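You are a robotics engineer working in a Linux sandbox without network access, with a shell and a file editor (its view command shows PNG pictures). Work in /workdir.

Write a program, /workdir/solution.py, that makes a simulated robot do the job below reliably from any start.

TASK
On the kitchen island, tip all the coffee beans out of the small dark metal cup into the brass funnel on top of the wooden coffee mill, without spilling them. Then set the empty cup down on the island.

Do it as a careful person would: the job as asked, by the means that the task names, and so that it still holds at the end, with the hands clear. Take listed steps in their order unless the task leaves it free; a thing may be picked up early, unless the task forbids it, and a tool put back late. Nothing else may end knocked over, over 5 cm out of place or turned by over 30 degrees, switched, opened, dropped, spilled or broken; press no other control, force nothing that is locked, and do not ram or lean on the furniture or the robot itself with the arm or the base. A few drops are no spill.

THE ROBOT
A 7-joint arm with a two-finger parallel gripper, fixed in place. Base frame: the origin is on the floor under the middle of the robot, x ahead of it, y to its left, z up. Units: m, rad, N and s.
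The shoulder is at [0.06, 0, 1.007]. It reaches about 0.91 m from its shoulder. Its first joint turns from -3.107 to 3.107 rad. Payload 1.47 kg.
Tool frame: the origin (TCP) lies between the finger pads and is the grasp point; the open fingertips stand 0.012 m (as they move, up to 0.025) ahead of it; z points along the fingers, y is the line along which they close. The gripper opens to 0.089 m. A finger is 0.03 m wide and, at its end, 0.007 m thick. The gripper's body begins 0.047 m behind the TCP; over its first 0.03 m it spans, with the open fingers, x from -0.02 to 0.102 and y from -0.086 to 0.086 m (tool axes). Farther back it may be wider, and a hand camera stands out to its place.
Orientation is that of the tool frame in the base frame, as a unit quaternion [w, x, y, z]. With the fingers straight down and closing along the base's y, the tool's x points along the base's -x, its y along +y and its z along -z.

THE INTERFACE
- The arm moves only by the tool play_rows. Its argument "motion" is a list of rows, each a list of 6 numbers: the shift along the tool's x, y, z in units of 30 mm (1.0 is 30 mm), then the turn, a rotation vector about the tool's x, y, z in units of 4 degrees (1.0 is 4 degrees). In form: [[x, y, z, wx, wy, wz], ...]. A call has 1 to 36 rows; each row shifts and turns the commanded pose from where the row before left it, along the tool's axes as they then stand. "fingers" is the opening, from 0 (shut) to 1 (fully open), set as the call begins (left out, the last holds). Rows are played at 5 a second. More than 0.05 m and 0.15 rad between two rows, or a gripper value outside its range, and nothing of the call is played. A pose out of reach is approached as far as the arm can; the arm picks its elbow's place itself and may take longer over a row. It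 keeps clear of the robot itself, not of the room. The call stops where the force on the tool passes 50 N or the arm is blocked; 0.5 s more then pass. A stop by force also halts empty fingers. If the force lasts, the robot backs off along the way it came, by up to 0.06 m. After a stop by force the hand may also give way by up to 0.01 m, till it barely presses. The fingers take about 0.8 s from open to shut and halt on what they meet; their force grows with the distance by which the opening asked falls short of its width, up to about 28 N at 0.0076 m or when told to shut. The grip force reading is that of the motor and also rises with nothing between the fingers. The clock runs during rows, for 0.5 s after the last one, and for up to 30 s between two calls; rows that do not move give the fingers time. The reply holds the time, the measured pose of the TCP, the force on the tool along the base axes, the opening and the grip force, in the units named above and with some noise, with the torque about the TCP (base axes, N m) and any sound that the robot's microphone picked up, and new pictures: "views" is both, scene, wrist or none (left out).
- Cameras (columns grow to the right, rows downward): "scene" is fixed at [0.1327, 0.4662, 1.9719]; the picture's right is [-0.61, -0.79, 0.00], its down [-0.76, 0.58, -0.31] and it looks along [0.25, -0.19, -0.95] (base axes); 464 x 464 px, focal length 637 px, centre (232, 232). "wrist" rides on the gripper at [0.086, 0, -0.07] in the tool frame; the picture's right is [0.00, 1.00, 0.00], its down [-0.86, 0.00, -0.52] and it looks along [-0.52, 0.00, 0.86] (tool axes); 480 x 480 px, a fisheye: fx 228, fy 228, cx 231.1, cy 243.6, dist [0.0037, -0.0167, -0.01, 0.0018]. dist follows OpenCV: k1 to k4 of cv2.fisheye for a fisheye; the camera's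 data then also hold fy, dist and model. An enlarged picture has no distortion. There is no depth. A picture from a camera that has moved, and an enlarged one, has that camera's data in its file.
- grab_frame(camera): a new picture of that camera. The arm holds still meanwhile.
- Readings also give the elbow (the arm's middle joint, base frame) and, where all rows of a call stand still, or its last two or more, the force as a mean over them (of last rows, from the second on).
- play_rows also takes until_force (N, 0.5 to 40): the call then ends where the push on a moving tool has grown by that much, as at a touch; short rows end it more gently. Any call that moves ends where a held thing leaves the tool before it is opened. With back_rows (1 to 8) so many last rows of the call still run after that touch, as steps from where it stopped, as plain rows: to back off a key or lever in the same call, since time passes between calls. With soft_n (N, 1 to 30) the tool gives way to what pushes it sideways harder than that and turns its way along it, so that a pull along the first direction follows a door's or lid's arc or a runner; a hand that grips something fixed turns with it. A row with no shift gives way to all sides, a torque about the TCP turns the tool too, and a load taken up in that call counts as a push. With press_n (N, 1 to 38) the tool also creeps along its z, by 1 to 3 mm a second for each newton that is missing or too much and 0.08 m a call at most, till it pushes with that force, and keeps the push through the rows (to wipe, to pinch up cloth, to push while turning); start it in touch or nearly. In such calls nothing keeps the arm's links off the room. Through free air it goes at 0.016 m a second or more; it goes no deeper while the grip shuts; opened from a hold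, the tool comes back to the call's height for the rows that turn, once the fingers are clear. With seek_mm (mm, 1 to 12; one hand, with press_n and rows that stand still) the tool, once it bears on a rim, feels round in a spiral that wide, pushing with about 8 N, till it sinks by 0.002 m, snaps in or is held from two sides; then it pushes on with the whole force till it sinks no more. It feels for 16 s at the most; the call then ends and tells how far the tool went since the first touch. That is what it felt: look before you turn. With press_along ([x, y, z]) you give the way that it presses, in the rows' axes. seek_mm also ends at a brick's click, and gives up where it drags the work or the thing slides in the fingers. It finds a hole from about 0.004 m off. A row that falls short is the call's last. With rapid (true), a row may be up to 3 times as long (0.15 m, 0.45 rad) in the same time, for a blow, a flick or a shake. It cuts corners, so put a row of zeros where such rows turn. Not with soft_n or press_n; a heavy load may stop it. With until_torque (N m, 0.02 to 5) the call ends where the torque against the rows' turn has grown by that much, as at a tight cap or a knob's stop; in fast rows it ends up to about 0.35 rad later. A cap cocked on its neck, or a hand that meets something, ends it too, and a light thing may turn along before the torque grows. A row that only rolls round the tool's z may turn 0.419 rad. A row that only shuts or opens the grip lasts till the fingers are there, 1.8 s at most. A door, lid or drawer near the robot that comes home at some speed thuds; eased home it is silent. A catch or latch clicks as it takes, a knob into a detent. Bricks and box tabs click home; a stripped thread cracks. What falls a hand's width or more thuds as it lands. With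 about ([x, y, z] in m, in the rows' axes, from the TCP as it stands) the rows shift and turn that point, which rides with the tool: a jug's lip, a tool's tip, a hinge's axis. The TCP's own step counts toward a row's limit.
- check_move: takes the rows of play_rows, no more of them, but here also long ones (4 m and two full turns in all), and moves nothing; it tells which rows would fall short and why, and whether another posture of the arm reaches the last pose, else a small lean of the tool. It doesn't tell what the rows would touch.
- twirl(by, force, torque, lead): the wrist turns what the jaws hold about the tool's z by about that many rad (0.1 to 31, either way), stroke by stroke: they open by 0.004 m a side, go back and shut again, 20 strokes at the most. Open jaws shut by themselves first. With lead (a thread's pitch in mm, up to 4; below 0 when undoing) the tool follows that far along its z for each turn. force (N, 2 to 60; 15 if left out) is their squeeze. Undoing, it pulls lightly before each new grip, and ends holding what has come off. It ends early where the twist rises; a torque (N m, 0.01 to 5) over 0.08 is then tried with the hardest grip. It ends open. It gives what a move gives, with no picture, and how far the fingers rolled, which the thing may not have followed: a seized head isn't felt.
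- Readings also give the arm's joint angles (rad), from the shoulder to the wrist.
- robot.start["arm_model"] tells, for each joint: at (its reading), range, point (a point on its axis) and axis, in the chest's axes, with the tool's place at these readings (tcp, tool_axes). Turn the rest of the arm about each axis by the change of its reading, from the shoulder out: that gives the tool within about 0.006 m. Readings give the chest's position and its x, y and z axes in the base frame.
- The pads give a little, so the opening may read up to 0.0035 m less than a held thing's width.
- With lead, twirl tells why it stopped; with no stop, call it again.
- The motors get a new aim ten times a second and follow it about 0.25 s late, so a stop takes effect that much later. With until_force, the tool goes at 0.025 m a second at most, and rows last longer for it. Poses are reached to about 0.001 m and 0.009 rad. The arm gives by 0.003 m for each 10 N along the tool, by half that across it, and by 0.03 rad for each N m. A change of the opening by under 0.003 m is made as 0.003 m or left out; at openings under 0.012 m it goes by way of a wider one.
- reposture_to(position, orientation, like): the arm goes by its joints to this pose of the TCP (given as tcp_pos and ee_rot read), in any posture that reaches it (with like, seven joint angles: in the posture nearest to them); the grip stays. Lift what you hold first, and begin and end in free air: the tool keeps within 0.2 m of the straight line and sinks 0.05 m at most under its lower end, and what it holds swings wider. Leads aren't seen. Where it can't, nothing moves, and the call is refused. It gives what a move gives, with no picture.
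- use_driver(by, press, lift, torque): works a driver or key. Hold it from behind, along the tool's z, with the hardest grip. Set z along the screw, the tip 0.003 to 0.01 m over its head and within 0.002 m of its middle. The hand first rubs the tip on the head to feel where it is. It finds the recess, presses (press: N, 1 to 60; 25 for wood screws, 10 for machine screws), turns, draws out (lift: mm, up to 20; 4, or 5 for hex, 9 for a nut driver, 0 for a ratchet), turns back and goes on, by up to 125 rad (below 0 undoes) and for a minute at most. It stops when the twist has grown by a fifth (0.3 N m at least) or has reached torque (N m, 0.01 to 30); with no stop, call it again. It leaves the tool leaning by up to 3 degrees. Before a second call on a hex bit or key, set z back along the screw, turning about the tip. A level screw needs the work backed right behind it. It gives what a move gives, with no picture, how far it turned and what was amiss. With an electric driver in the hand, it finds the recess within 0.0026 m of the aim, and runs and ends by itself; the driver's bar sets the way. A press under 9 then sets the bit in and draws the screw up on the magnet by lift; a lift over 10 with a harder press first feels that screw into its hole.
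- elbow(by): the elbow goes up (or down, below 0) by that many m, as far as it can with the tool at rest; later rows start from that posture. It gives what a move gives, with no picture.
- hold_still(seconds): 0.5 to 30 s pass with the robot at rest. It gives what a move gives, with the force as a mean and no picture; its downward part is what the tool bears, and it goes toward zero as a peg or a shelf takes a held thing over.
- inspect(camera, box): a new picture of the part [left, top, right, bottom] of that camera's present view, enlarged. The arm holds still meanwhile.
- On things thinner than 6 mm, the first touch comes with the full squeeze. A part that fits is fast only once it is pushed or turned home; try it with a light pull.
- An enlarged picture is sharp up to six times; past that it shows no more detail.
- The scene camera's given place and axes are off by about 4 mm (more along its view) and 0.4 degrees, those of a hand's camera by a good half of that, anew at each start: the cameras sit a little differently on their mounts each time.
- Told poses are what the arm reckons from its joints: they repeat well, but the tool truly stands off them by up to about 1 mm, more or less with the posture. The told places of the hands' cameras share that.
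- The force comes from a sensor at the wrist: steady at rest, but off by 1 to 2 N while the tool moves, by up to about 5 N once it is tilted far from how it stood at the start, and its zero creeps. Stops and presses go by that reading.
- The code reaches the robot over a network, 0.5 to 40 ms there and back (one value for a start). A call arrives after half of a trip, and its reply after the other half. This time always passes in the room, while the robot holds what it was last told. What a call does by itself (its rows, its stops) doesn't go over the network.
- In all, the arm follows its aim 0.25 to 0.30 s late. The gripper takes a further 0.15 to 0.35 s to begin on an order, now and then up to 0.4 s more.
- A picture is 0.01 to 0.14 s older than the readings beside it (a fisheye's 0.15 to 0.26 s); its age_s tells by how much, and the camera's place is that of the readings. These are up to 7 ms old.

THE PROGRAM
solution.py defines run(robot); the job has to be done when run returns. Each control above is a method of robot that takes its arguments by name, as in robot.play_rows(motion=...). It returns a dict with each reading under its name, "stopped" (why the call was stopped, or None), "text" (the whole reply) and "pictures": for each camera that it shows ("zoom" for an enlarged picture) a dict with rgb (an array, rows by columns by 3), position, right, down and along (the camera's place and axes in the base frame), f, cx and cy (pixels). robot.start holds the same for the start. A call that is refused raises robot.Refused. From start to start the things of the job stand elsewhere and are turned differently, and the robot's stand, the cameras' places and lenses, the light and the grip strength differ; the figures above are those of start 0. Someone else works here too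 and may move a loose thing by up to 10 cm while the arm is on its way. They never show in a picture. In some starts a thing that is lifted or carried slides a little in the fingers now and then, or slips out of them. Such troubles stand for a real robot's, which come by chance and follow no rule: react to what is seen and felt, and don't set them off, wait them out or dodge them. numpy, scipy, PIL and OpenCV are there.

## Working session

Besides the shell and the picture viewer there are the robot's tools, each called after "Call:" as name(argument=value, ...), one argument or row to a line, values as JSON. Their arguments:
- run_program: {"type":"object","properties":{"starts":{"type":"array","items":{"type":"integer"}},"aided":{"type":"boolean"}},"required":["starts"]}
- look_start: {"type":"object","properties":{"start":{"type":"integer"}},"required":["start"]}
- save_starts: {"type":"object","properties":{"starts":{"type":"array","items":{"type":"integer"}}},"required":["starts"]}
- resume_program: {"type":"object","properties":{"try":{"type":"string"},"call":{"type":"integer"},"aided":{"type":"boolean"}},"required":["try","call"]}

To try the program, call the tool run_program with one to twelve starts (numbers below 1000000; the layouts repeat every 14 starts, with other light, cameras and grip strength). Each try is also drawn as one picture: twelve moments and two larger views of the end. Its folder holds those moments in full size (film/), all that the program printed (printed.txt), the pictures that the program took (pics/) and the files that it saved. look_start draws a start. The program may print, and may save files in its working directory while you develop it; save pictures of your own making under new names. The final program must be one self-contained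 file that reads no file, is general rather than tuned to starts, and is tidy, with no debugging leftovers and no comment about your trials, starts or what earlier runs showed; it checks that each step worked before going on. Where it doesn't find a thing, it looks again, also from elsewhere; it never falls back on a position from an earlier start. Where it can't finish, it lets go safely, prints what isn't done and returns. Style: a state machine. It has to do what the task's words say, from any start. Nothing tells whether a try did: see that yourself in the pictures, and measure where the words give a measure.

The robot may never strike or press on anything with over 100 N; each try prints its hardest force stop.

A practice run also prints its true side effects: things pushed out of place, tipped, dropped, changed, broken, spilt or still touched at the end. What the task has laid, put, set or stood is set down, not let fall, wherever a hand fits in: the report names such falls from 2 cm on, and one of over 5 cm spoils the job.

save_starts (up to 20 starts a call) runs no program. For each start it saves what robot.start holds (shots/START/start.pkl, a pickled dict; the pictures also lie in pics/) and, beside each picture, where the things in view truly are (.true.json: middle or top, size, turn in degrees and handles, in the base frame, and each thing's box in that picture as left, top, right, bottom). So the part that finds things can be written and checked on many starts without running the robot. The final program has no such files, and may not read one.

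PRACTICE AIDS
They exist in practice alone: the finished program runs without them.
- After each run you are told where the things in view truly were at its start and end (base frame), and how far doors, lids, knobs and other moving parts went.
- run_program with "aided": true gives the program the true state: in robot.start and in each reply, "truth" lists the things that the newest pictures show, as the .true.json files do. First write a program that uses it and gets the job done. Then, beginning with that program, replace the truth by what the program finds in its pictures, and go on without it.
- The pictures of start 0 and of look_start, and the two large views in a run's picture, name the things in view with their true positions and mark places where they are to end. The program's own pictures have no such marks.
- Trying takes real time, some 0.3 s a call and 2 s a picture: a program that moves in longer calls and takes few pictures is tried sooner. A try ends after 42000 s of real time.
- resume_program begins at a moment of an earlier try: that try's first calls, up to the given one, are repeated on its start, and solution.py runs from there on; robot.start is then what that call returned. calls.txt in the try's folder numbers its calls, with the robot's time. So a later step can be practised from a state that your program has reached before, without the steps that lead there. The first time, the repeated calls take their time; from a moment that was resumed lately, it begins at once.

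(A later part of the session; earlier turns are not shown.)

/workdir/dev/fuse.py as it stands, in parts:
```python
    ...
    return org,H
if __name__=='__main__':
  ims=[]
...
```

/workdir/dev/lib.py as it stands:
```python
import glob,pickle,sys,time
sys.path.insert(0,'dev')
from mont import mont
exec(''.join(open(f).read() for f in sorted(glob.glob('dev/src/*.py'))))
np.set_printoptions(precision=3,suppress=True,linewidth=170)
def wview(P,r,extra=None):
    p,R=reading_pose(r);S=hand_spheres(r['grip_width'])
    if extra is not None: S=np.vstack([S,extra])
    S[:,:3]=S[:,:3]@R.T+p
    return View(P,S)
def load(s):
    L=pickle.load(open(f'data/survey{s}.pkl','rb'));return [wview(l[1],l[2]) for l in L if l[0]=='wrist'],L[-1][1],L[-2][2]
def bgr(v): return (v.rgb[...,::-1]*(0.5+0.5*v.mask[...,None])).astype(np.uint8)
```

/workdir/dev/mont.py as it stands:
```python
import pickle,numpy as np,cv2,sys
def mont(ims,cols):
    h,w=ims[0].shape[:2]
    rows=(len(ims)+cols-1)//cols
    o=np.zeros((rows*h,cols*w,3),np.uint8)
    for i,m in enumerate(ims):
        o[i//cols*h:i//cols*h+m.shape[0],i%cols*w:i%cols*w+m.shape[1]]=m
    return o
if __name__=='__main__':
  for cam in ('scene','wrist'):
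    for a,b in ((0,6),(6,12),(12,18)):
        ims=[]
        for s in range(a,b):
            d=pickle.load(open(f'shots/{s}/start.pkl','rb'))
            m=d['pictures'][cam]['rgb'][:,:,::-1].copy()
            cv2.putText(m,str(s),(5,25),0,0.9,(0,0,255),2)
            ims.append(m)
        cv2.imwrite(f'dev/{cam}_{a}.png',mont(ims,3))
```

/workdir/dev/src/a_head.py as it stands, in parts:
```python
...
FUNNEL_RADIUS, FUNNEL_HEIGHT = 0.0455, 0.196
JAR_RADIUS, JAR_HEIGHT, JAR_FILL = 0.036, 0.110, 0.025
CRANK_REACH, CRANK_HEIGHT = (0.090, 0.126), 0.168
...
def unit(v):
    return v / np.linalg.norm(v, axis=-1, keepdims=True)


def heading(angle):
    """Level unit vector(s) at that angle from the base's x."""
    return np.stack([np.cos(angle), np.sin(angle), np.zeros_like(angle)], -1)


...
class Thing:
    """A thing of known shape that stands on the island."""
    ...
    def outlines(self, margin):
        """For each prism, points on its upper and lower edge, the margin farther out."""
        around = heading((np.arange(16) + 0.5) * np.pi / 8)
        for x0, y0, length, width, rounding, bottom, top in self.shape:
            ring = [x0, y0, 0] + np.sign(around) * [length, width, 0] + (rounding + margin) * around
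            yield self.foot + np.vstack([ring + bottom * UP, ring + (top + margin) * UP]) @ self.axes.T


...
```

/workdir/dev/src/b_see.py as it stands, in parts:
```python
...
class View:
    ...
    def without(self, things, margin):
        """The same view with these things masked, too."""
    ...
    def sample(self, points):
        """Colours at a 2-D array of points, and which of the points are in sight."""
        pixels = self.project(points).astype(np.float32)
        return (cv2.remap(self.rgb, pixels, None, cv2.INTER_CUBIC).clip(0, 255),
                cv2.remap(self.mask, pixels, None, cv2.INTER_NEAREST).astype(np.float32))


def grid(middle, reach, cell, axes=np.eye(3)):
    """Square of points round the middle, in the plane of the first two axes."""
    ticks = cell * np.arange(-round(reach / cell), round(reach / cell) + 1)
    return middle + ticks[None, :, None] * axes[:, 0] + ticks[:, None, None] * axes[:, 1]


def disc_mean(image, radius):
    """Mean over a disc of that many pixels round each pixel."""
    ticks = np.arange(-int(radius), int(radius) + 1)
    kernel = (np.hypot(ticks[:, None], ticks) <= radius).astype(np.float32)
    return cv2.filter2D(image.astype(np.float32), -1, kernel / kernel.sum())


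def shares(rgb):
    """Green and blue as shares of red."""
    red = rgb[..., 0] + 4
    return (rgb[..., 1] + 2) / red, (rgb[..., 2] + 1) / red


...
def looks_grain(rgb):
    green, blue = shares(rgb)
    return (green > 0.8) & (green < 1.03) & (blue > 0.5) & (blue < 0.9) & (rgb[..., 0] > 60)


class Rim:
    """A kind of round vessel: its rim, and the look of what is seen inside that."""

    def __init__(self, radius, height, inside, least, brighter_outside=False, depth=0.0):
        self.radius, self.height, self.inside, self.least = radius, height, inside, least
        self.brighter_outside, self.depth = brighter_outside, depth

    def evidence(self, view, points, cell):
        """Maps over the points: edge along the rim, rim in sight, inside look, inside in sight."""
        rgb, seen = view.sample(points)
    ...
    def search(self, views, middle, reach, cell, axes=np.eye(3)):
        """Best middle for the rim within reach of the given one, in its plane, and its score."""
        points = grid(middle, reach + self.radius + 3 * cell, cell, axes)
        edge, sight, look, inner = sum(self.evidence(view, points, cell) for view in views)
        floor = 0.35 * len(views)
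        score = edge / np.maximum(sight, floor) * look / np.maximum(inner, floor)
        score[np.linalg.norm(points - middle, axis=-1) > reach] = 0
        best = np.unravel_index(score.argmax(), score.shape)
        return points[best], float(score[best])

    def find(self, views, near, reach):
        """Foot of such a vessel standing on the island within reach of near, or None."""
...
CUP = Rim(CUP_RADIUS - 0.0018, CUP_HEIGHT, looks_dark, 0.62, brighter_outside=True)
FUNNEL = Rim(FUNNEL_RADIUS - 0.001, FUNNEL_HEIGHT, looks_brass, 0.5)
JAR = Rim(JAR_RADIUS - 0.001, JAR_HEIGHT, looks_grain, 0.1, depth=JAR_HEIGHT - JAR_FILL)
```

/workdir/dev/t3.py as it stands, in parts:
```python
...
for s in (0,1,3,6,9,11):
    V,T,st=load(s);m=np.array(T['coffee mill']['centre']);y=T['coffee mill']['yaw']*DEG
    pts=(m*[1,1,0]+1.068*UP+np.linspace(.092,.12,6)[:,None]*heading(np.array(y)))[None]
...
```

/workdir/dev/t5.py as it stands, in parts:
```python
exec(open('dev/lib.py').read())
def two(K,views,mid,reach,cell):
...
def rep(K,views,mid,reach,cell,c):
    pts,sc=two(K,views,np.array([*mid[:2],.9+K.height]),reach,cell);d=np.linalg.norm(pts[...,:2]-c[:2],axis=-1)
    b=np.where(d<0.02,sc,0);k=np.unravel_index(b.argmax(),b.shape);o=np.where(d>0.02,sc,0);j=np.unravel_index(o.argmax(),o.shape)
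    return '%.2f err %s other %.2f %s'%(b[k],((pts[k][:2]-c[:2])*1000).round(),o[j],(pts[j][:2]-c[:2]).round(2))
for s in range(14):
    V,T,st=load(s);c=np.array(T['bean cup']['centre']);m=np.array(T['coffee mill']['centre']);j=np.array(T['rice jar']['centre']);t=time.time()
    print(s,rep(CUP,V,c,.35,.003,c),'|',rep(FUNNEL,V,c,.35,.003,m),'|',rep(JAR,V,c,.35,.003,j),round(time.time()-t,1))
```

View /workdir/dev/m.png

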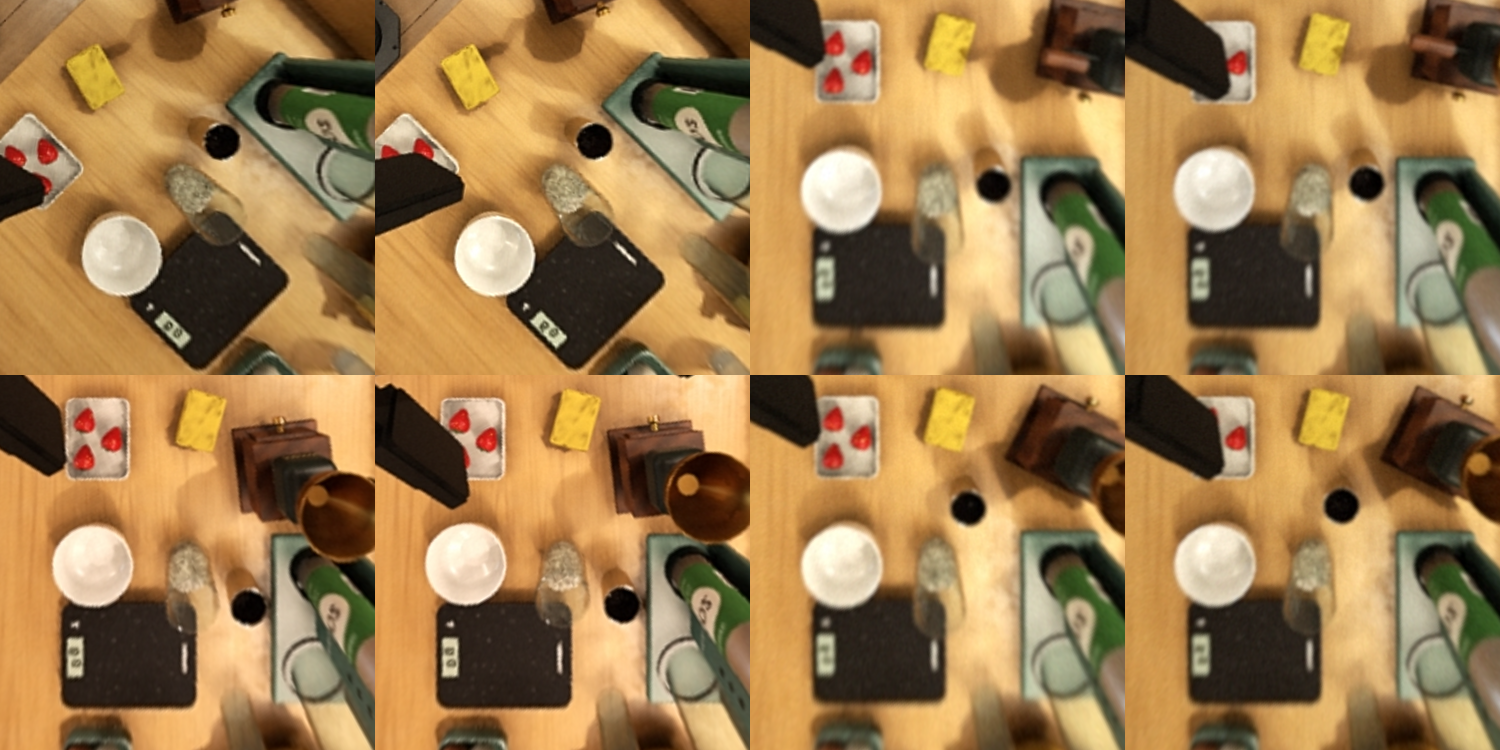

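```bash
cd /workdir; cat > dev/t6.py <<'E'
exec(open('dev/lib.py').read())
def looks_grain(rgb):
    green, blue = shares(rgb)
    return (green > 0.76) & (green < 1.0) & (blue > 0.66*green) & (blue < 0.86*green) & (rgb[..., 0] > 60)
def avg(views,pts,look):
    S=[v.sample(pts) for v in views]
    return sum(look(a)*b for a,b in S)/np.maximum(sum(b for a,b in S),.35*len(views))
ims=[]
for s in range(14):
    V,T,st=load(s);c=np.array(T['bean cup']['centre']);j=np.array(T['rice jar']['centre']);c[2]=0.92
    pts=grid(c,.4,.003);g=avg(V,pts,looks_grain)
    inner=disc_mean(g,.028/.003);ring=(disc_mean(g,.06/.003)*.06**2-disc_mean(g,.042/.003)*.042**2)/(.06**2-.042**2)
    sc=inner-ring
    d=np.linalg.norm(pts[...,:2]-j[:2],axis=-1)
    b=np.where(d<0.04,sc,0);k=np.unravel_index(b.argmax(),b.shape);o=np.where(d>0.04,sc,0);jj=np.unravel_index(o.argmax(),o.shape)
    print(s,'%.2f err %s other %.2f %s'%(b[k],((pts[k][:2]-j[:2])*1000).round(),o[jj],(pts[jj][:2]-j[:2]).round(2)))
    ims.append((g*255).astype(np.uint8)[...,None].repeat(3,2))
cv2.imwrite('dev/m.png',mont(ims,5))
E
python3 dev/t6.py
```

```text
0 0.76 err [-0.  8.] other 0.83 [-0.02  0.4 ]
1 0.79 err [3. 6.] other 0.77 [0.13 0.32]
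2 0.83 err [4. 6.] other 0.52 [-0.19 -0.02]
3 0.76 err [ 1. 11.] other 0.53 [-0.18  0.16]
4 0.63 err [-4.  8.] other 0.47 [-0.12  0.31]
5 0.74 err [2. 5.] other 0.42 [ 0.29 -0.03]
6 0.76 err [2. 4.] other 0.46 [-0.18  0.15]
7 0.61 err [-2.  3.] other 0.39 [ 0.26 -0.29]
8 0.71 err [ 0. 10.] other 0.63 [-0.12 -0.16]
9 0.85 err [-3.  7.] other 0.46 [-0.18  0.16]
10 0.69 err [-2.  5.] other 0.48 [ 0.27 -0.3 ]
11 0.84 err [ 3. 10.] other 0.68 [-0.12 -0.15]
12 0.80 err [-2.  5.] other 0.64 [-0.18  0.15]
13 0.74 err [-3. 10.] other 0.71 [-0.12 -0.15]
```

View /workdir/dev/m.png

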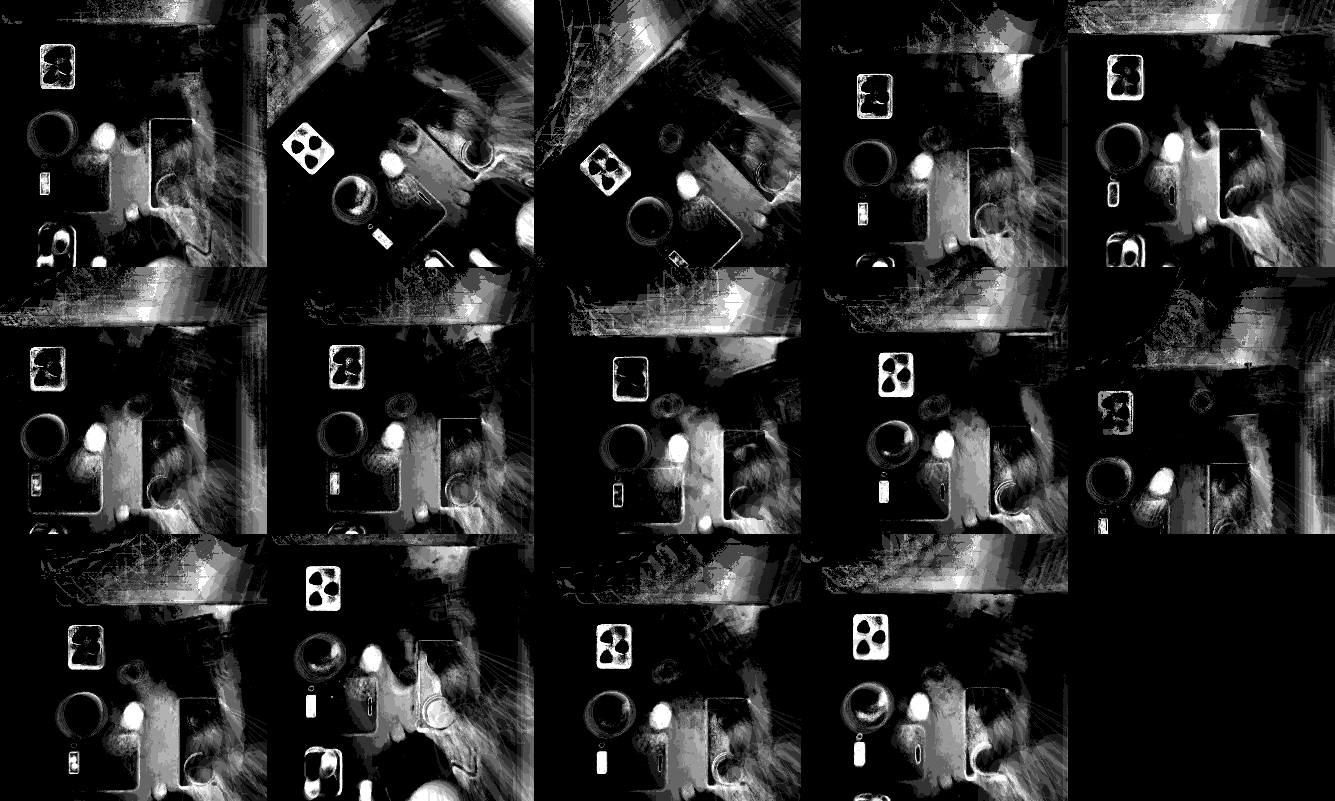

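```bash
cd /workdir; python3 - <<'E'
b=open('dev/src/b_see.py').read()
b=b.replace("return (green > 0.8) & (green < 1.03) & (blue > 0.5) & (blue < 0.9) & (rgb[..., 0] > 60)","return (np.abs(green - 0.88) < 0.13) & (np.abs(blue / green - 0.76) < 0.11) & (rgb[..., 0] > 60)")
open('dev/src/b_see.py','w').write(b)
a=open('dev/src/a_head.py').read().replace('0.036, 0.110, 0.025','0.036, 0.110, 0.027');open('dev/src/a_head.py','w').write(a)
E
cat > dev/t5.py <<'E'
exec(open('dev/lib.py').read())
def two(K,views,mid,reach,cell):
    pts=grid(mid,reach+K.radius,cell);e,s,l,i=sum(K.evidence(v,pts,cell) for v in views);fl=.35*len(views)
    return pts,e/np.maximum(s,fl),l/np.maximum(i,fl)
def rep(K,views,mid,reach,cell,c):
    pts,e,l=two(K,views,np.array([*mid[:2],.9+K.height]),reach,cell);d=np.linalg.norm(pts[...,:2]-c[:2],axis=-1);sc=e*l**3
    sc[np.linalg.norm(pts[...,:2]-mid[:2],axis=-1)>reach]=0
    b=np.where(d<0.02,sc,0);k=np.unravel_index(b.argmax(),b.shape);o=np.where(d>0.02,sc,0);j=np.unravel_index(o.argmax(),o.shape)
    return '%.2f (%.2f %.2f) err %s other %.2f (%.2f %.2f) %s'%(b[k],e[k],l[k],((pts[k][:2]-c[:2])*1000).round(),o[j],e[j],l[j],(pts[j][:2]-c[:2]).round(2))
for s in range(14):
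    V,T,st=load(s);c=np.array(T['bean cup']['centre']);m=np.array(T['coffee mill']['centre']);j=np.array(T['rice jar']['centre']);t=time.time()
    print(s,rep(FUNNEL,V,c,.35,.003,m),'|',rep(JAR,V,c,.3,.003,j),round(time.time()-t,1))
E
python3 dev/t5.py
```

```text
0 0.65 (0.75 0.95) err [ 1. -1.] other 0.21 (0.27 0.92) [ 0.02 -0.01] | 0.36 (0.41 0.96) err [-3.  2.] other 0.13 (0.16 0.93) [0.   0.02] 2.6
1 0.74 (0.76 0.99) err [ 3. -2.] other 0.23 (0.29 0.93) [0.02 0.  ] | 0.38 (0.40 0.98) err [3. 0.] other 0.20 (0.29 0.88) [-0.25 -0.08] 2.5
2 0.68 (0.75 0.97) err [ 3. -0.] other 0.19 (0.31 0.84) [-0.01  0.02] | 0.43 (0.45 0.98) err [1. 3.] other 0.13 (0.16 0.93) [0.01 0.02] 2.3
3 0.75 (0.82 0.97) err [5. 2.] other 0.28 (0.33 0.94) [0.02 0.01] | 0.36 (0.39 0.98) err [4. 8.] other 0.13 (0.17 0.91) [0.01 0.02] 2.3
4 0.65 (0.68 0.99) err [1. 2.] other 0.20 (0.26 0.91) [-0.02 -0.  ] | 0.32 (0.32 1.00) err [-1.  5.] other 0.17 (0.17 0.99) [-0.    0.02] 2.3
5 0.66 (0.71 0.98) err [5. 1.] other 0.21 (0.24 0.96) [0.02 0.  ] | 0.41 (0.42 0.99) err [5. 2.] other 0.16 (0.19 0.94) [0.01 0.02] 2.2
6 0.70 (0.74 0.98) err [4. 0.] other 0.20 (0.25 0.93) [ 0.02 -0.01] | 0.43 (0.45 0.99) err [2. 1.] other 0.14 (0.17 0.92) [0.01 0.02] 2.2
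7 0.63 (0.74 0.95) err [2. 2.] other 0.22 (0.31 0.90) [-0.02 -0.01] | 0.36 (0.36 1.00) err [1. 3.] other 0.14 (0.16 0.97) [0.   0.02] 2.2
8 0.74 (0.77 0.98) err [4. 0.] other 0.22 (0.28 0.91) [-0.01 -0.01] | 0.38 (0.38 1.00) err [3. 4.] other 0.13 (0.16 0.94) [0.   0.02] 2.1
9 0.64 (0.74 0.95) err [-4. -1.] other 0.19 (0.32 0.84) [-0.02 -0.01] | 0.43 (0.46 0.97) err [-0.  1.] other 0.13 (0.16 0.94) [-0.01  0.02] 2.1
10 0.68 (0.72 0.98) err [-1. -1.] other 0.21 (0.31 0.88) [-0.02 -0.01] | 0.39 (0.40 1.00) err [ 1. -1.] other 0.13 (0.16 0.94) [0.   0.02] 2.1
11 0.73 (0.76 0.99) err [3. 4.] other 0.25 (0.31 0.94) [0.01 0.02] | 0.35 (0.37 0.99) err [-0.  7.] other 0.21 (0.28 0.90) [0.16 0.09] 2.2
12 0.73 (0.76 0.99) err [1. 1.] other 0.23 (0.32 0.89) [-0.02  0.  ] | 0.38 (0.40 0.98) err [1. 2.] other 0.14 (0.17 0.94) [-0.    0.02] 2.1
13 0.60 (0.61 1.00) err [-1. -1.] other 0.25 (0.31 0.94) [-0.02 -0.01] | 0.31 (0.31 1.00) err [0. 7.] other 0.19 (0.27 0.89) [-0.12 -0.24] 2.1
```

```bash
cd /workdir; cat > dev/t7.py <<'E'
exec(open('dev/lib.py').read())
def looks_handle(rgb):
    green, blue = shares(rgb)
    return (green > 0.38) & (green < 0.72) & (blue > green - 0.27) & (rgb[..., 0] > 45)
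def crank_scores(views, foot):
    yaws = np.arange(0, 360, 2) * DEG
    along = heading(yaws)[:, None]
    points = foot + CRANK_HEIGHT * UP + np.linspace(*CRANK_REACH, 8)[:, None] * along
    look = edge = sight = 0
    for view in views:
        across = unit(np.cross(points - view.position, along))
        rgb, seen = view.sample(points)
        sides = [view.sample(points + k * 0.016 * across)[0] for k in (-1, 1)]
        contrast = np.min([np.abs(np.log((s + 20) / (rgb + 20))).max(-1) for s in sides], 0)
        look = look + (looks_handle(rgb) * seen).mean(1)
        edge = edge + (looks_handle(rgb) * np.tanh(contrast / 0.3) * seen).mean(1)
        sight = sight + seen.mean(1)
    sight = np.maximum(sight, 0.35 * len(views))
    return yaws, look / sight, edge / sight
if __name__=='__main__':
  for s in range(14):
    V,T,st=load(s);m=FUNNEL.find(V,np.array(T['coffee mill']['centre']),.03);y=T['coffee mill']['yaw']
    out=[]
    for VV in (V,V[2:3]+V[5:6]+V[9:10],V[7:8]):
        yaws,l,e=crank_scores(VV,m);d=(yaws/DEG-y+180)%360-180
        for sc in (l,e):
            sc=ndimage.gaussian_filter1d(sc,1.5,mode='wrap')
            b=np.where(abs(d)<15,sc,0);o=np.where(abs(d)>15,sc,0)
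            out.append('%.2f(%+3d) %.2f(%+4d)'%(b.max(),d[b.argmax()],o.max(),d[o.argmax()]))
    print('%2d'%s,' | '.join(out))
E
python3 dev/t7.py
```

```text
 0 0.74( +1) 0.26( -23) | 0.50( +1) 0.14( -25) | 0.76( +1) 0.47( +71) | 0.65( +1) 0.21( -39) | 0.73( +1) 0.48(+111) | 0.43( +1) 0.17(+107)
 1 0.78( +0) 0.29( -30) | 0.63( +0) 0.14( +32) | 0.74( +0) 0.29( -20) | 0.59( +0) 0.19( +18) | 0.87( +2) 0.68( -26) | 0.71( +2) 0.34( -28)
 2 0.72( -1) 0.09( +95) | 0.62( -1) 0.06(+121) | 0.74( -1) 0.29(+121) | 0.61( -1) 0.23(+121) | 0.67( -1) 0.03(-145) | 0.62( -1) 0.02(-145)
 3 0.74( +2) 0.21(+166) | 0.64( +2) 0.15(-148) | 0.75( +2) 0.48(-138) | 0.66( +2) 0.34(-138) | 0.80( +0) 0.09(-148) | 0.76( +0) 0.06(-148)
 4 0.84( +0) 0.32( +24) | 0.66( +0) 0.18( +22) | 0.80( +0) 0.34( +52) | 0.61( +0) 0.20( +52) | 0.88( +0) 0.83( +20) | 0.80( +0) 0.57( +20)
 5 0.83( -1) 0.26( +61) | 0.68( -1) 0.13(+143) | 0.83( -1) 0.34(+109) | 0.68( -1) 0.22(+109) | 0.77( -1) 0.31(+107) | 0.69( -1) 0.27(+109)
 6 0.75( +1) 0.34(-135) | 0.63( +1) 0.24(-137) | 0.75( +1) 0.50(-131) | 0.63( +1) 0.36(-131) | 0.79( +1) 0.46(-141) | 0.61( +1) 0.38(-141)
 7 0.83( +0) 0.63( +58) | 0.70( +0) 0.36( +56) | 0.83( +0) 0.60( +72) | 0.69( +0) 0.33( +48) | 0.84( +0) 1.00( +44) | 0.73( +0) 0.70( +42)
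 8 0.85( +0) 0.31( -50) | 0.71( +0) 0.20( -64) | 0.83( +0) 0.31( -40) | 0.71( +0) 0.22(-114) | 0.91( +0) 0.60(-100) | 0.76( +2) 0.38(-102)
 9 0.78( +0) 0.34( -78) | 0.67( +0) 0.16(+154) | 0.78( +0) 0.38( -92) | 0.68( +0) 0.31(-146) | 0.70( +0) 0.38( -68) | 0.61( +0) 0.29( -68)
10 0.83( -1) 0.34(+127) | 0.70( -1) 0.23(+127) | 0.84( -1) 0.46(+131) | 0.70( -1) 0.31(+133) | 0.79( -1) 0.38(+125) | 0.61( -1) 0.32(+125)
11 0.79( +1) 0.48(-139) | 0.68( +1) 0.26(-139) | 0.79( +1) 0.51(-139) | 0.66( +1) 0.27(-137) | 0.82( +1) 0.73(-133) | 0.74( +1) 0.51(-139)
12 0.71( +0) 0.31( -36) | 0.60( +0) 0.23( -42) | 0.73( +0) 0.46( -34) | 0.61( +0) 0.36( -34) | 0.75( +0) 0.25( -42) | 0.69( +0) 0.21( -42)
13 0.68( +1) 0.33(-171) | 0.53( +1) 0.22(-171) | 0.69( +1) 0.35(+179) | 0.53( +1) 0.23(-179) | 0.76( +1) 0.65(-159) | 0.62( +1) 0.49(-159)
```

```bash
cd /workdir; python3 - <<'E'
b=open('dev/src/b_see.py').read()
b=b.replace('''class Rim:
''','''def looks_handle(rgb):
    green, blue = shares(rgb)
    return (green > 0.38) & (green < 0.72) & (blue > green - 0.27) & (rgb[..., 0] > 45)


class Rim:
''')
b=b.replace('''brighter_outside=False, depth=0.0):
        self.radius, self.height, self.inside, self.least = radius, height, inside, least
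        self.brighter_outside, self.depth = brighter_outside, depth
''','''brighter_outside=False, depth=0.0, power=1):
        self.radius, self.height, self.inside, self.least = radius, height, inside, least
        self.brighter_outside, self.depth, self.power = brighter_outside, depth, power
''')
b=b.replace("score = edge / np.maximum(sight, floor) * look / np.maximum(inner, floor)","score = edge / np.maximum(sight, floor) * (look / np.maximum(inner, floor)) ** self.power")
b=b.replace("looks_grain, 0.1, depth=JAR_HEIGHT - JAR_FILL)","looks_grain, 0.1, depth=JAR_HEIGHT - JAR_FILL, power=3)")
b+='''

def find_crank(views, foot):
    """Direction of the crank of the mill that stands on foot, or None."""
    yaws = np.arange(0, 360, 2) * DEG
    along = heading(yaws)[:, None]
    points = foot + CRANK_HEIGHT * UP + np.linspace(*CRANK_REACH, 8)[:, None] * along
    score = sight = 0
    for view in views:
        rgb, seen = view.sample(points)
        across = 0.016 * unit(np.cross(points - view.position, along))
        sides = np.array([view.sample(points + across)[0], view.sample(points - across)[0]])
        contrast = np.abs(np.log((sides + 20) / (rgb + 20))).max(-1).min(0)
        score = score + (looks_handle(rgb) * np.tanh(contrast / 0.3) * seen).mean(1)
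        sight = sight + seen.mean(1)
    score = ndimage.gaussian_filter1d(score / np.maximum(sight, 0.35 * len(views)), 1.5, mode="wrap")
    return yaws[score.argmax()] if score.max() > 0.38 else None
'''
open('dev/src/b_see.py','w').write(b)
E
cat > dev/src/c_room.py <<'E'


# ---------------------------------------------------------------------------- the room

class FlatView:
    """A view laid out on the island's plane, where a change of height is a mere scaling."""

    CELL, REACH, WORST = 0.003, 0.6, 0.25

    def __init__(self, view, middle):
        points = grid(middle, self.REACH, self.CELL)
        self.corner, self.camera = points[0, 0, :2], view.position
        rgb, seen = view.sample(points)
        red, green, blue = np.moveaxis(np.log(rgb + 12), -1, 0)
        grey = (red + green + blue) / 3
        self.features = cv2.merge([0.6 * (red - blue), 1.2 * green - 0.6 * (red + blue), grey / 4,
                                   2.5 * (grey - cv2.GaussianBlur(grey, (0, 0), 3))])
        self.seen = seen > 0
        self.features[~self.seen] = 1e3
        self.heights = None

    def mapping(self, z):
        """Scale and offset that lead from (x, y) at that height to this picture's pixels."""
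        gain = (self.camera[2] - ISLAND_Z) / (self.camera[2] - z)
        return gain / self.CELL, (self.camera[:2] * (1 - gain) - self.corner) / self.CELL

    def match(self, others):
        """Set the height of what each pixel shows, by sweeping a level plane through the room."""
        gains = np.r_[np.arange(0.34, 0.97, 0.03), np.arange(0.97, 1.6, 0.015),
                      1.6 * 1.025 ** np.arange(30)]
        levels = self.camera[2] - (self.camera[2] - ISLAND_Z) / gains
        costs = np.empty((*self.seen.shape, len(levels)), np.float32)
        for index, z in enumerate(levels):
            scale, offset = self.mapping(z)
            misfits = []
            for other in others:
                other_scale, other_offset = other.mapping(z)
                ratio = other_scale / scale
                warped = rescale(other.features, ratio, other_offset - ratio * offset,
                                 len(self.seen), cv2.INTER_LINEAR, -1e3)
                misfit = cv2.transform(cv2.absdiff(warped, self.features), np.ones((1, 4)))
                misfits.append(cv2.blur(np.minimum(misfit, self.WORST), (3, 3)))
            costs[..., index] = np.sort(misfits, 0)[:(len(others) + 1) // 2].mean(0)
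        best = smoothed(costs).argmin(2)
        cost = cv2.blur(np.take_along_axis(costs, best[..., None], 2)[..., 0], (5, 5))
        self.heights = np.where(self.seen & (cost < TRUST * self.WORST), levels[best], np.nan)


TRUST = 0.7


def rescale(image, scale, offset, size, method, outside):
    """Square picture whose pixel p is the image's pixel scale * p + offset."""
    matrix = np.array([[scale, 0, offset[0]], [0, scale, offset[1]]])
    return cv2.warpAffine(image, matrix, (size, size), flags=method | cv2.WARP_INVERSE_MAP,
                          borderValue=(outside,) * 4)


def smoothed(costs, slope=0.03, jump=0.5):
    """Semi-global matching: the costs gathered along rows and columns, both ways."""
    total = np.zeros_like(costs)
    for source, target in ((costs, total), (costs.swapaxes(0, 1), total.swapaxes(0, 1))):
        for way in (1, -1):
            running = source[::way][0].copy()
            for line, line_total in zip(source[::way], target[::way]):
                running -= running.min(1, keepdims=True)
                best = np.minimum(running, jump)
                np.minimum(best[:, 1:], running[:, :-1] + slope, out=best[:, 1:])
                np.minimum(best[:, :-1], running[:, 1:] + slope, out=best[:, :-1])
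                running = best + line
                line_total += running
    return total


class HeightMap:
    """The island round a middle, as far as stereo sees it; the known things are left out."""

    CELL, REACH, SEEN_TOP, TOP = 0.005, 0.42, 0.32, 0.60

    def __init__(self, views, middle, known):
        flats = [FlatView(view.without(known, 0.008), middle) for view in views]
        for flat in flats:
            flat.match(sorted(flats, key=lambda f: np.linalg.norm(f.camera - flat.camera))[1:6])
        self.points = grid(middle, self.REACH, self.CELL)
        levels = np.arange(0, self.SEEN_TOP, self.CELL)
        through, on, behind = np.zeros((3, len(levels), *self.points.shape[:2]), np.uint8)
        for flat, (index, level) in itertools.product(flats, enumerate(levels)):
            scale, offset = flat.mapping(ISLAND_Z + level)
            above = ISLAND_Z + level - rescale(
                flat.heights, scale * self.CELL, scale * self.points[0, 0, :2] + offset,
                len(self.points), cv2.INTER_NEAREST, np.nan)
            through[index] += above > 0.002
            on[index] += (above <= 0.002) & (above > -0.02)
            behind[index] += above <= -0.02
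        solid = (on + behind >= 2) & ((through < 2) | (through <= on))
        solid = ndimage.binary_opening(solid, np.ones((1, 2, 2)))
        self.heights = (solid * levels[:, None, None]).max(0)
        self.votes = through, on, behind
        self.flats = flats
E
cat > dev/t8.py <<'E'
exec(open('dev/lib.py').read())
def col(z,lo=-0.02,hi=0.32):
    return cv2.applyColorMap(np.clip((np.nan_to_num(z,nan=-1)-lo)/(hi-lo)*255,0,255).astype(np.uint8),cv2.COLORMAP_TURBO)
def see(s):
    V,T,st=load(s);c=CUP.find(V,np.array(T['bean cup']['centre']),.03);m=FUNNEL.find(V,np.array(T['coffee mill']['centre']),.03);y=find_crank(V,m);j=JAR.find(V,c,.3)
    return V,T,st,Thing(CUP_SHAPE,c),Thing(MILL_SHAPE,m,y),Thing(JAR_SHAPE,j)
if __name__=='__main__':
  ims=[]
  for s in map(int,sys.argv[1:]):
    V,T,st,cup,mill,jar=see(s);t=time.time()
    H=HeightMap(V,(cup.foot+mill.foot)/2,[cup,mill]);print(s,time.time()-t,(jar.foot-T['rice jar']['centre'])[:2]*1000,JAR.search(V,jar.foot+UP*JAR_HEIGHT,.005,.002)[1])
    pickle.dump([f.heights for f in H.flats],open(f'data/h{s}.pkl','wb'))
    im=cv2.resize(col(H.heights),None,fx=3,fy=3,interpolation=cv2.INTER_NEAREST)
    for th in (cup,mill,jar):
        for o in th.outlines(0):
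            cv2.polylines(im,[(((o[:16,:2]-H.points[0,0,:2])/H.CELL+.5)*3).astype(np.int32)],True,(255,255,255),1)
    ims+=[im[::-1].copy()]
    if len(sys.argv)<4: ims+=[cv2.resize(col(H.flats[i].heights-.9),im.shape[:2],interpolation=cv2.INTER_NEAREST)[::-1] for i in (2,5)]
  cv2.imwrite('dev/m.png',mont(ims,3))
E
python3 dev/t8.py 11 3
```

```text
11 14.546167373657227 [0.793 7.358] 0.31841644644737244
3 14.434727668762207 [4.099 7.048] 0.3235630989074707
```

View /workdir/dev/m.png

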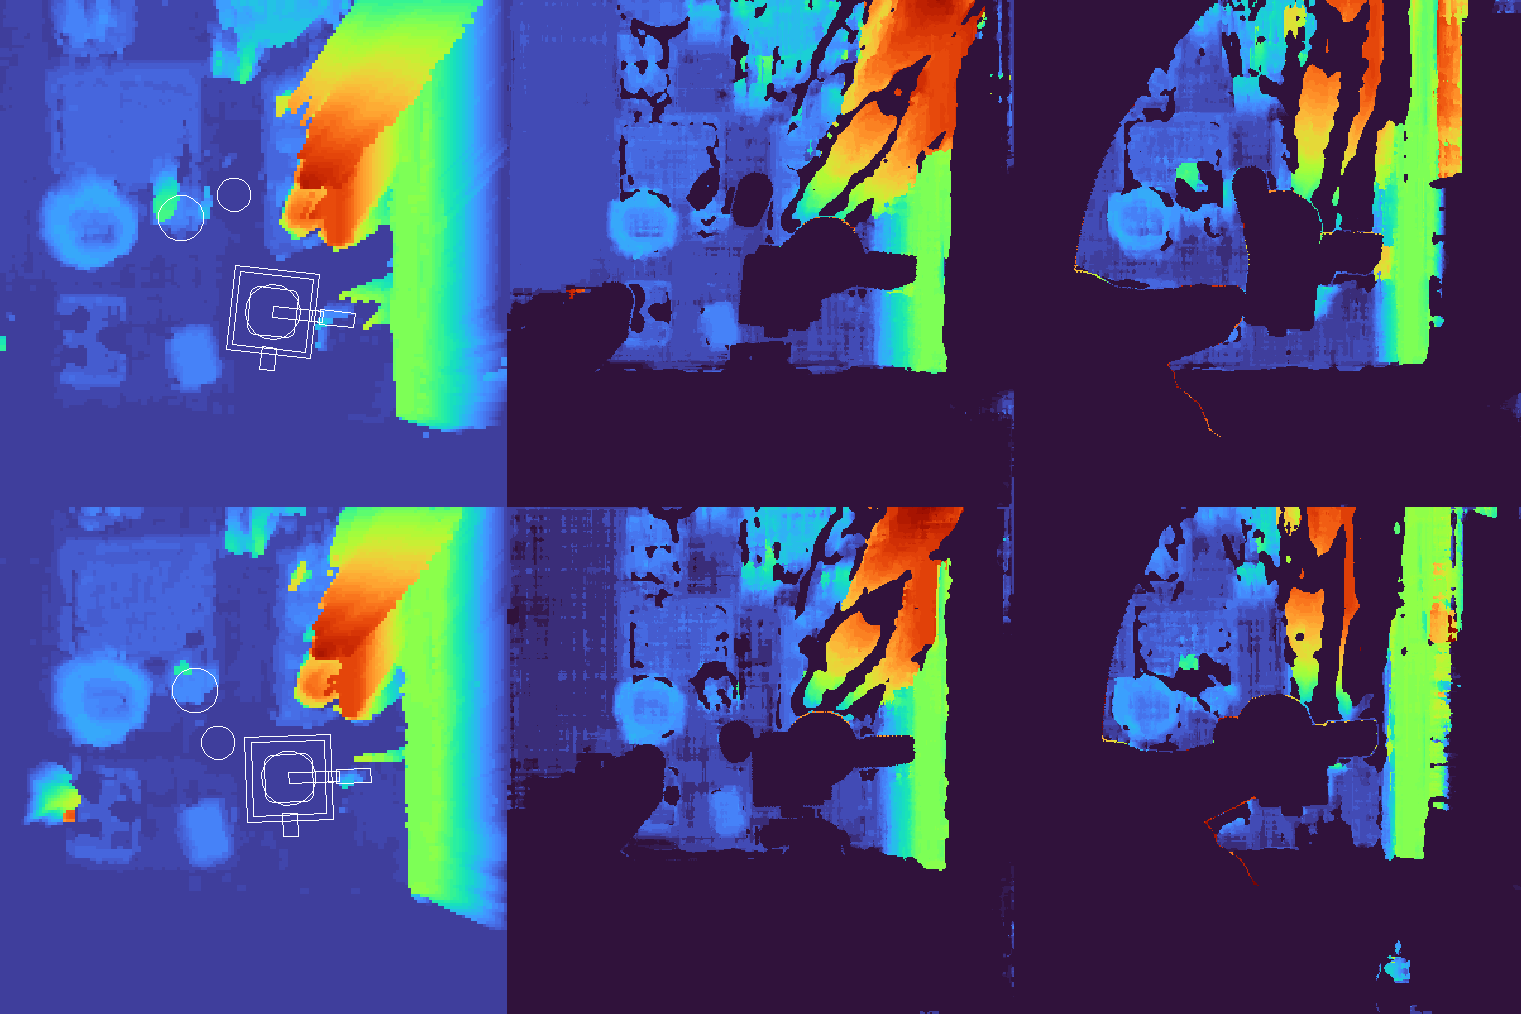

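```bash
cd /workdir; python3 - <<'E'
b=open('dev/src/c_room.py').read()
b=b.replace("""                misfits.append(cv2.blur(np.minimum(misfit, self.WORST), (3, 3)))""","""                misfit = np.where(self.seen, np.minimum(misfit, self.WORST), self.WORST)
                misfits.append(cv2.blur(misfit, (3, 3)))""").replace("cv2.INTER_LINEAR, -1e3)","cv2.INTER_LINEAR, 1e3)")
open('dev/src/c_room.py','w').write(b)
t=open('dev/t8.py').read().replace("fx=3,fy=3","fx=2,fy=2").replace("+.5)*3)","+.5)*2)").replace("mont(ims,3)","mont(ims,5)")
open('dev/t8.py','w').write(t)
E
python3 dev/t8.py 0 1 2 3 4 5 6 7 8 9 10 11 12 13
```

```text
0 15.683531045913696 [-0.587  3.68 ] 0.31710442900657654
1 15.640981197357178 [2.559 2.395] 0.35396525263786316
2 15.67369031906128 [2.129 3.211] 0.39758384227752686
3 16.87256932258606 [4.099 7.048] 0.3235630989074707
4 16.450788259506226 [-2.435  5.94 ] 0.2700701057910919
5 16.803417682647705 [4.93  3.588] 0.3853670656681061
6 16.276575565338135 [3.97  2.783] 0.3960433304309845
7 16.050999641418457 [-0.037  3.032] 0.32054099440574646
8 16.287866592407227 [3.351 3.516] 0.33543702960014343
9 16.645325660705566 [-0.126  1.03 ] 0.4054916203022003
10 16.643977165222168 [1.284 0.864] 0.3561806380748749
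11 16.237256288528442 [0.793 7.358] 0.31841644644737244
12 16.134317636489868 [0.364 3.009] 0.34494784474372864
13 16.188810110092163 [-1.106  4.889] 0.2512328624725342
```

View /workdir/dev/m.png

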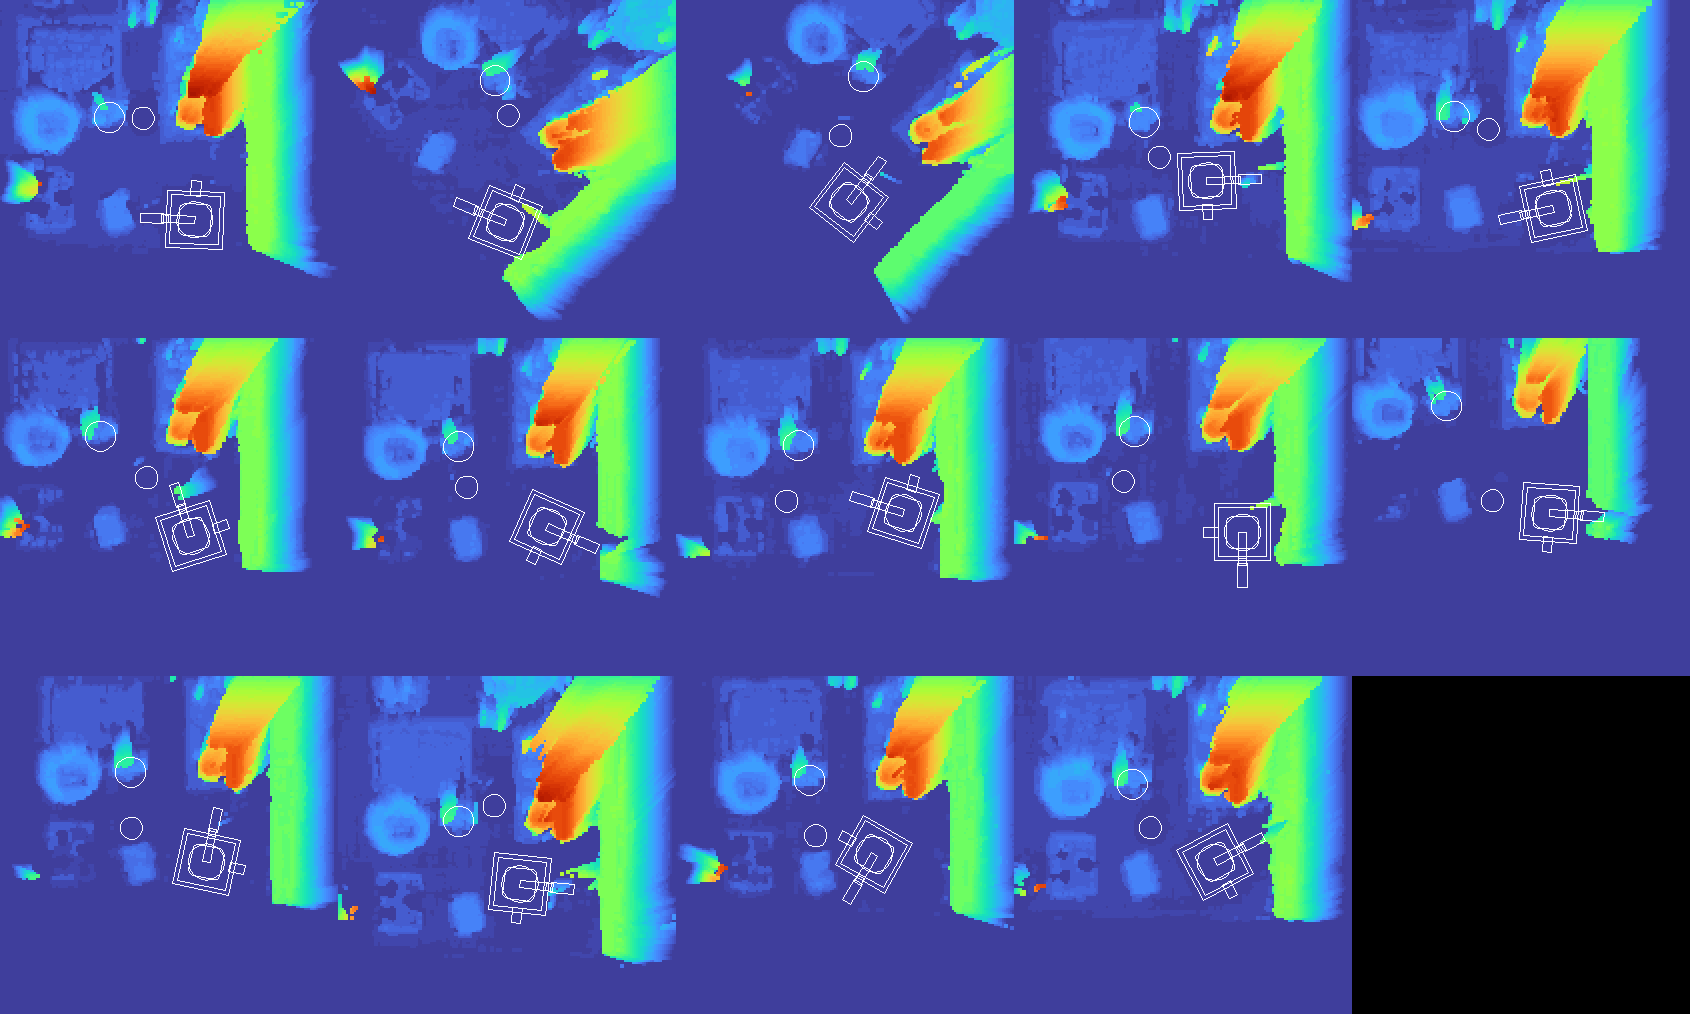

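```bash
cd /workdir; cat > dev/t9.py <<'E'
exec(open('dev/t8.py').read().split("if __name__")[0])
s=1
V,T,st,cup,mill,jar=see(s);Hs=pickle.load(open(f'data/h{s}.pkl','rb'))
ims=[col(h-.9)[::-1] for h in Hs]
ims=[cv2.resize(i,(330,330),interpolation=cv2.INTER_NEAREST) for i in ims]
ims+=[cv2.resize(bgr(V[i]),(330,330)) for i in (0,1,2,8,9)]
cv2.imwrite('dev/m.png',mont(ims,5))
E
python3 dev/t9.py
```

```text
(no output)
```

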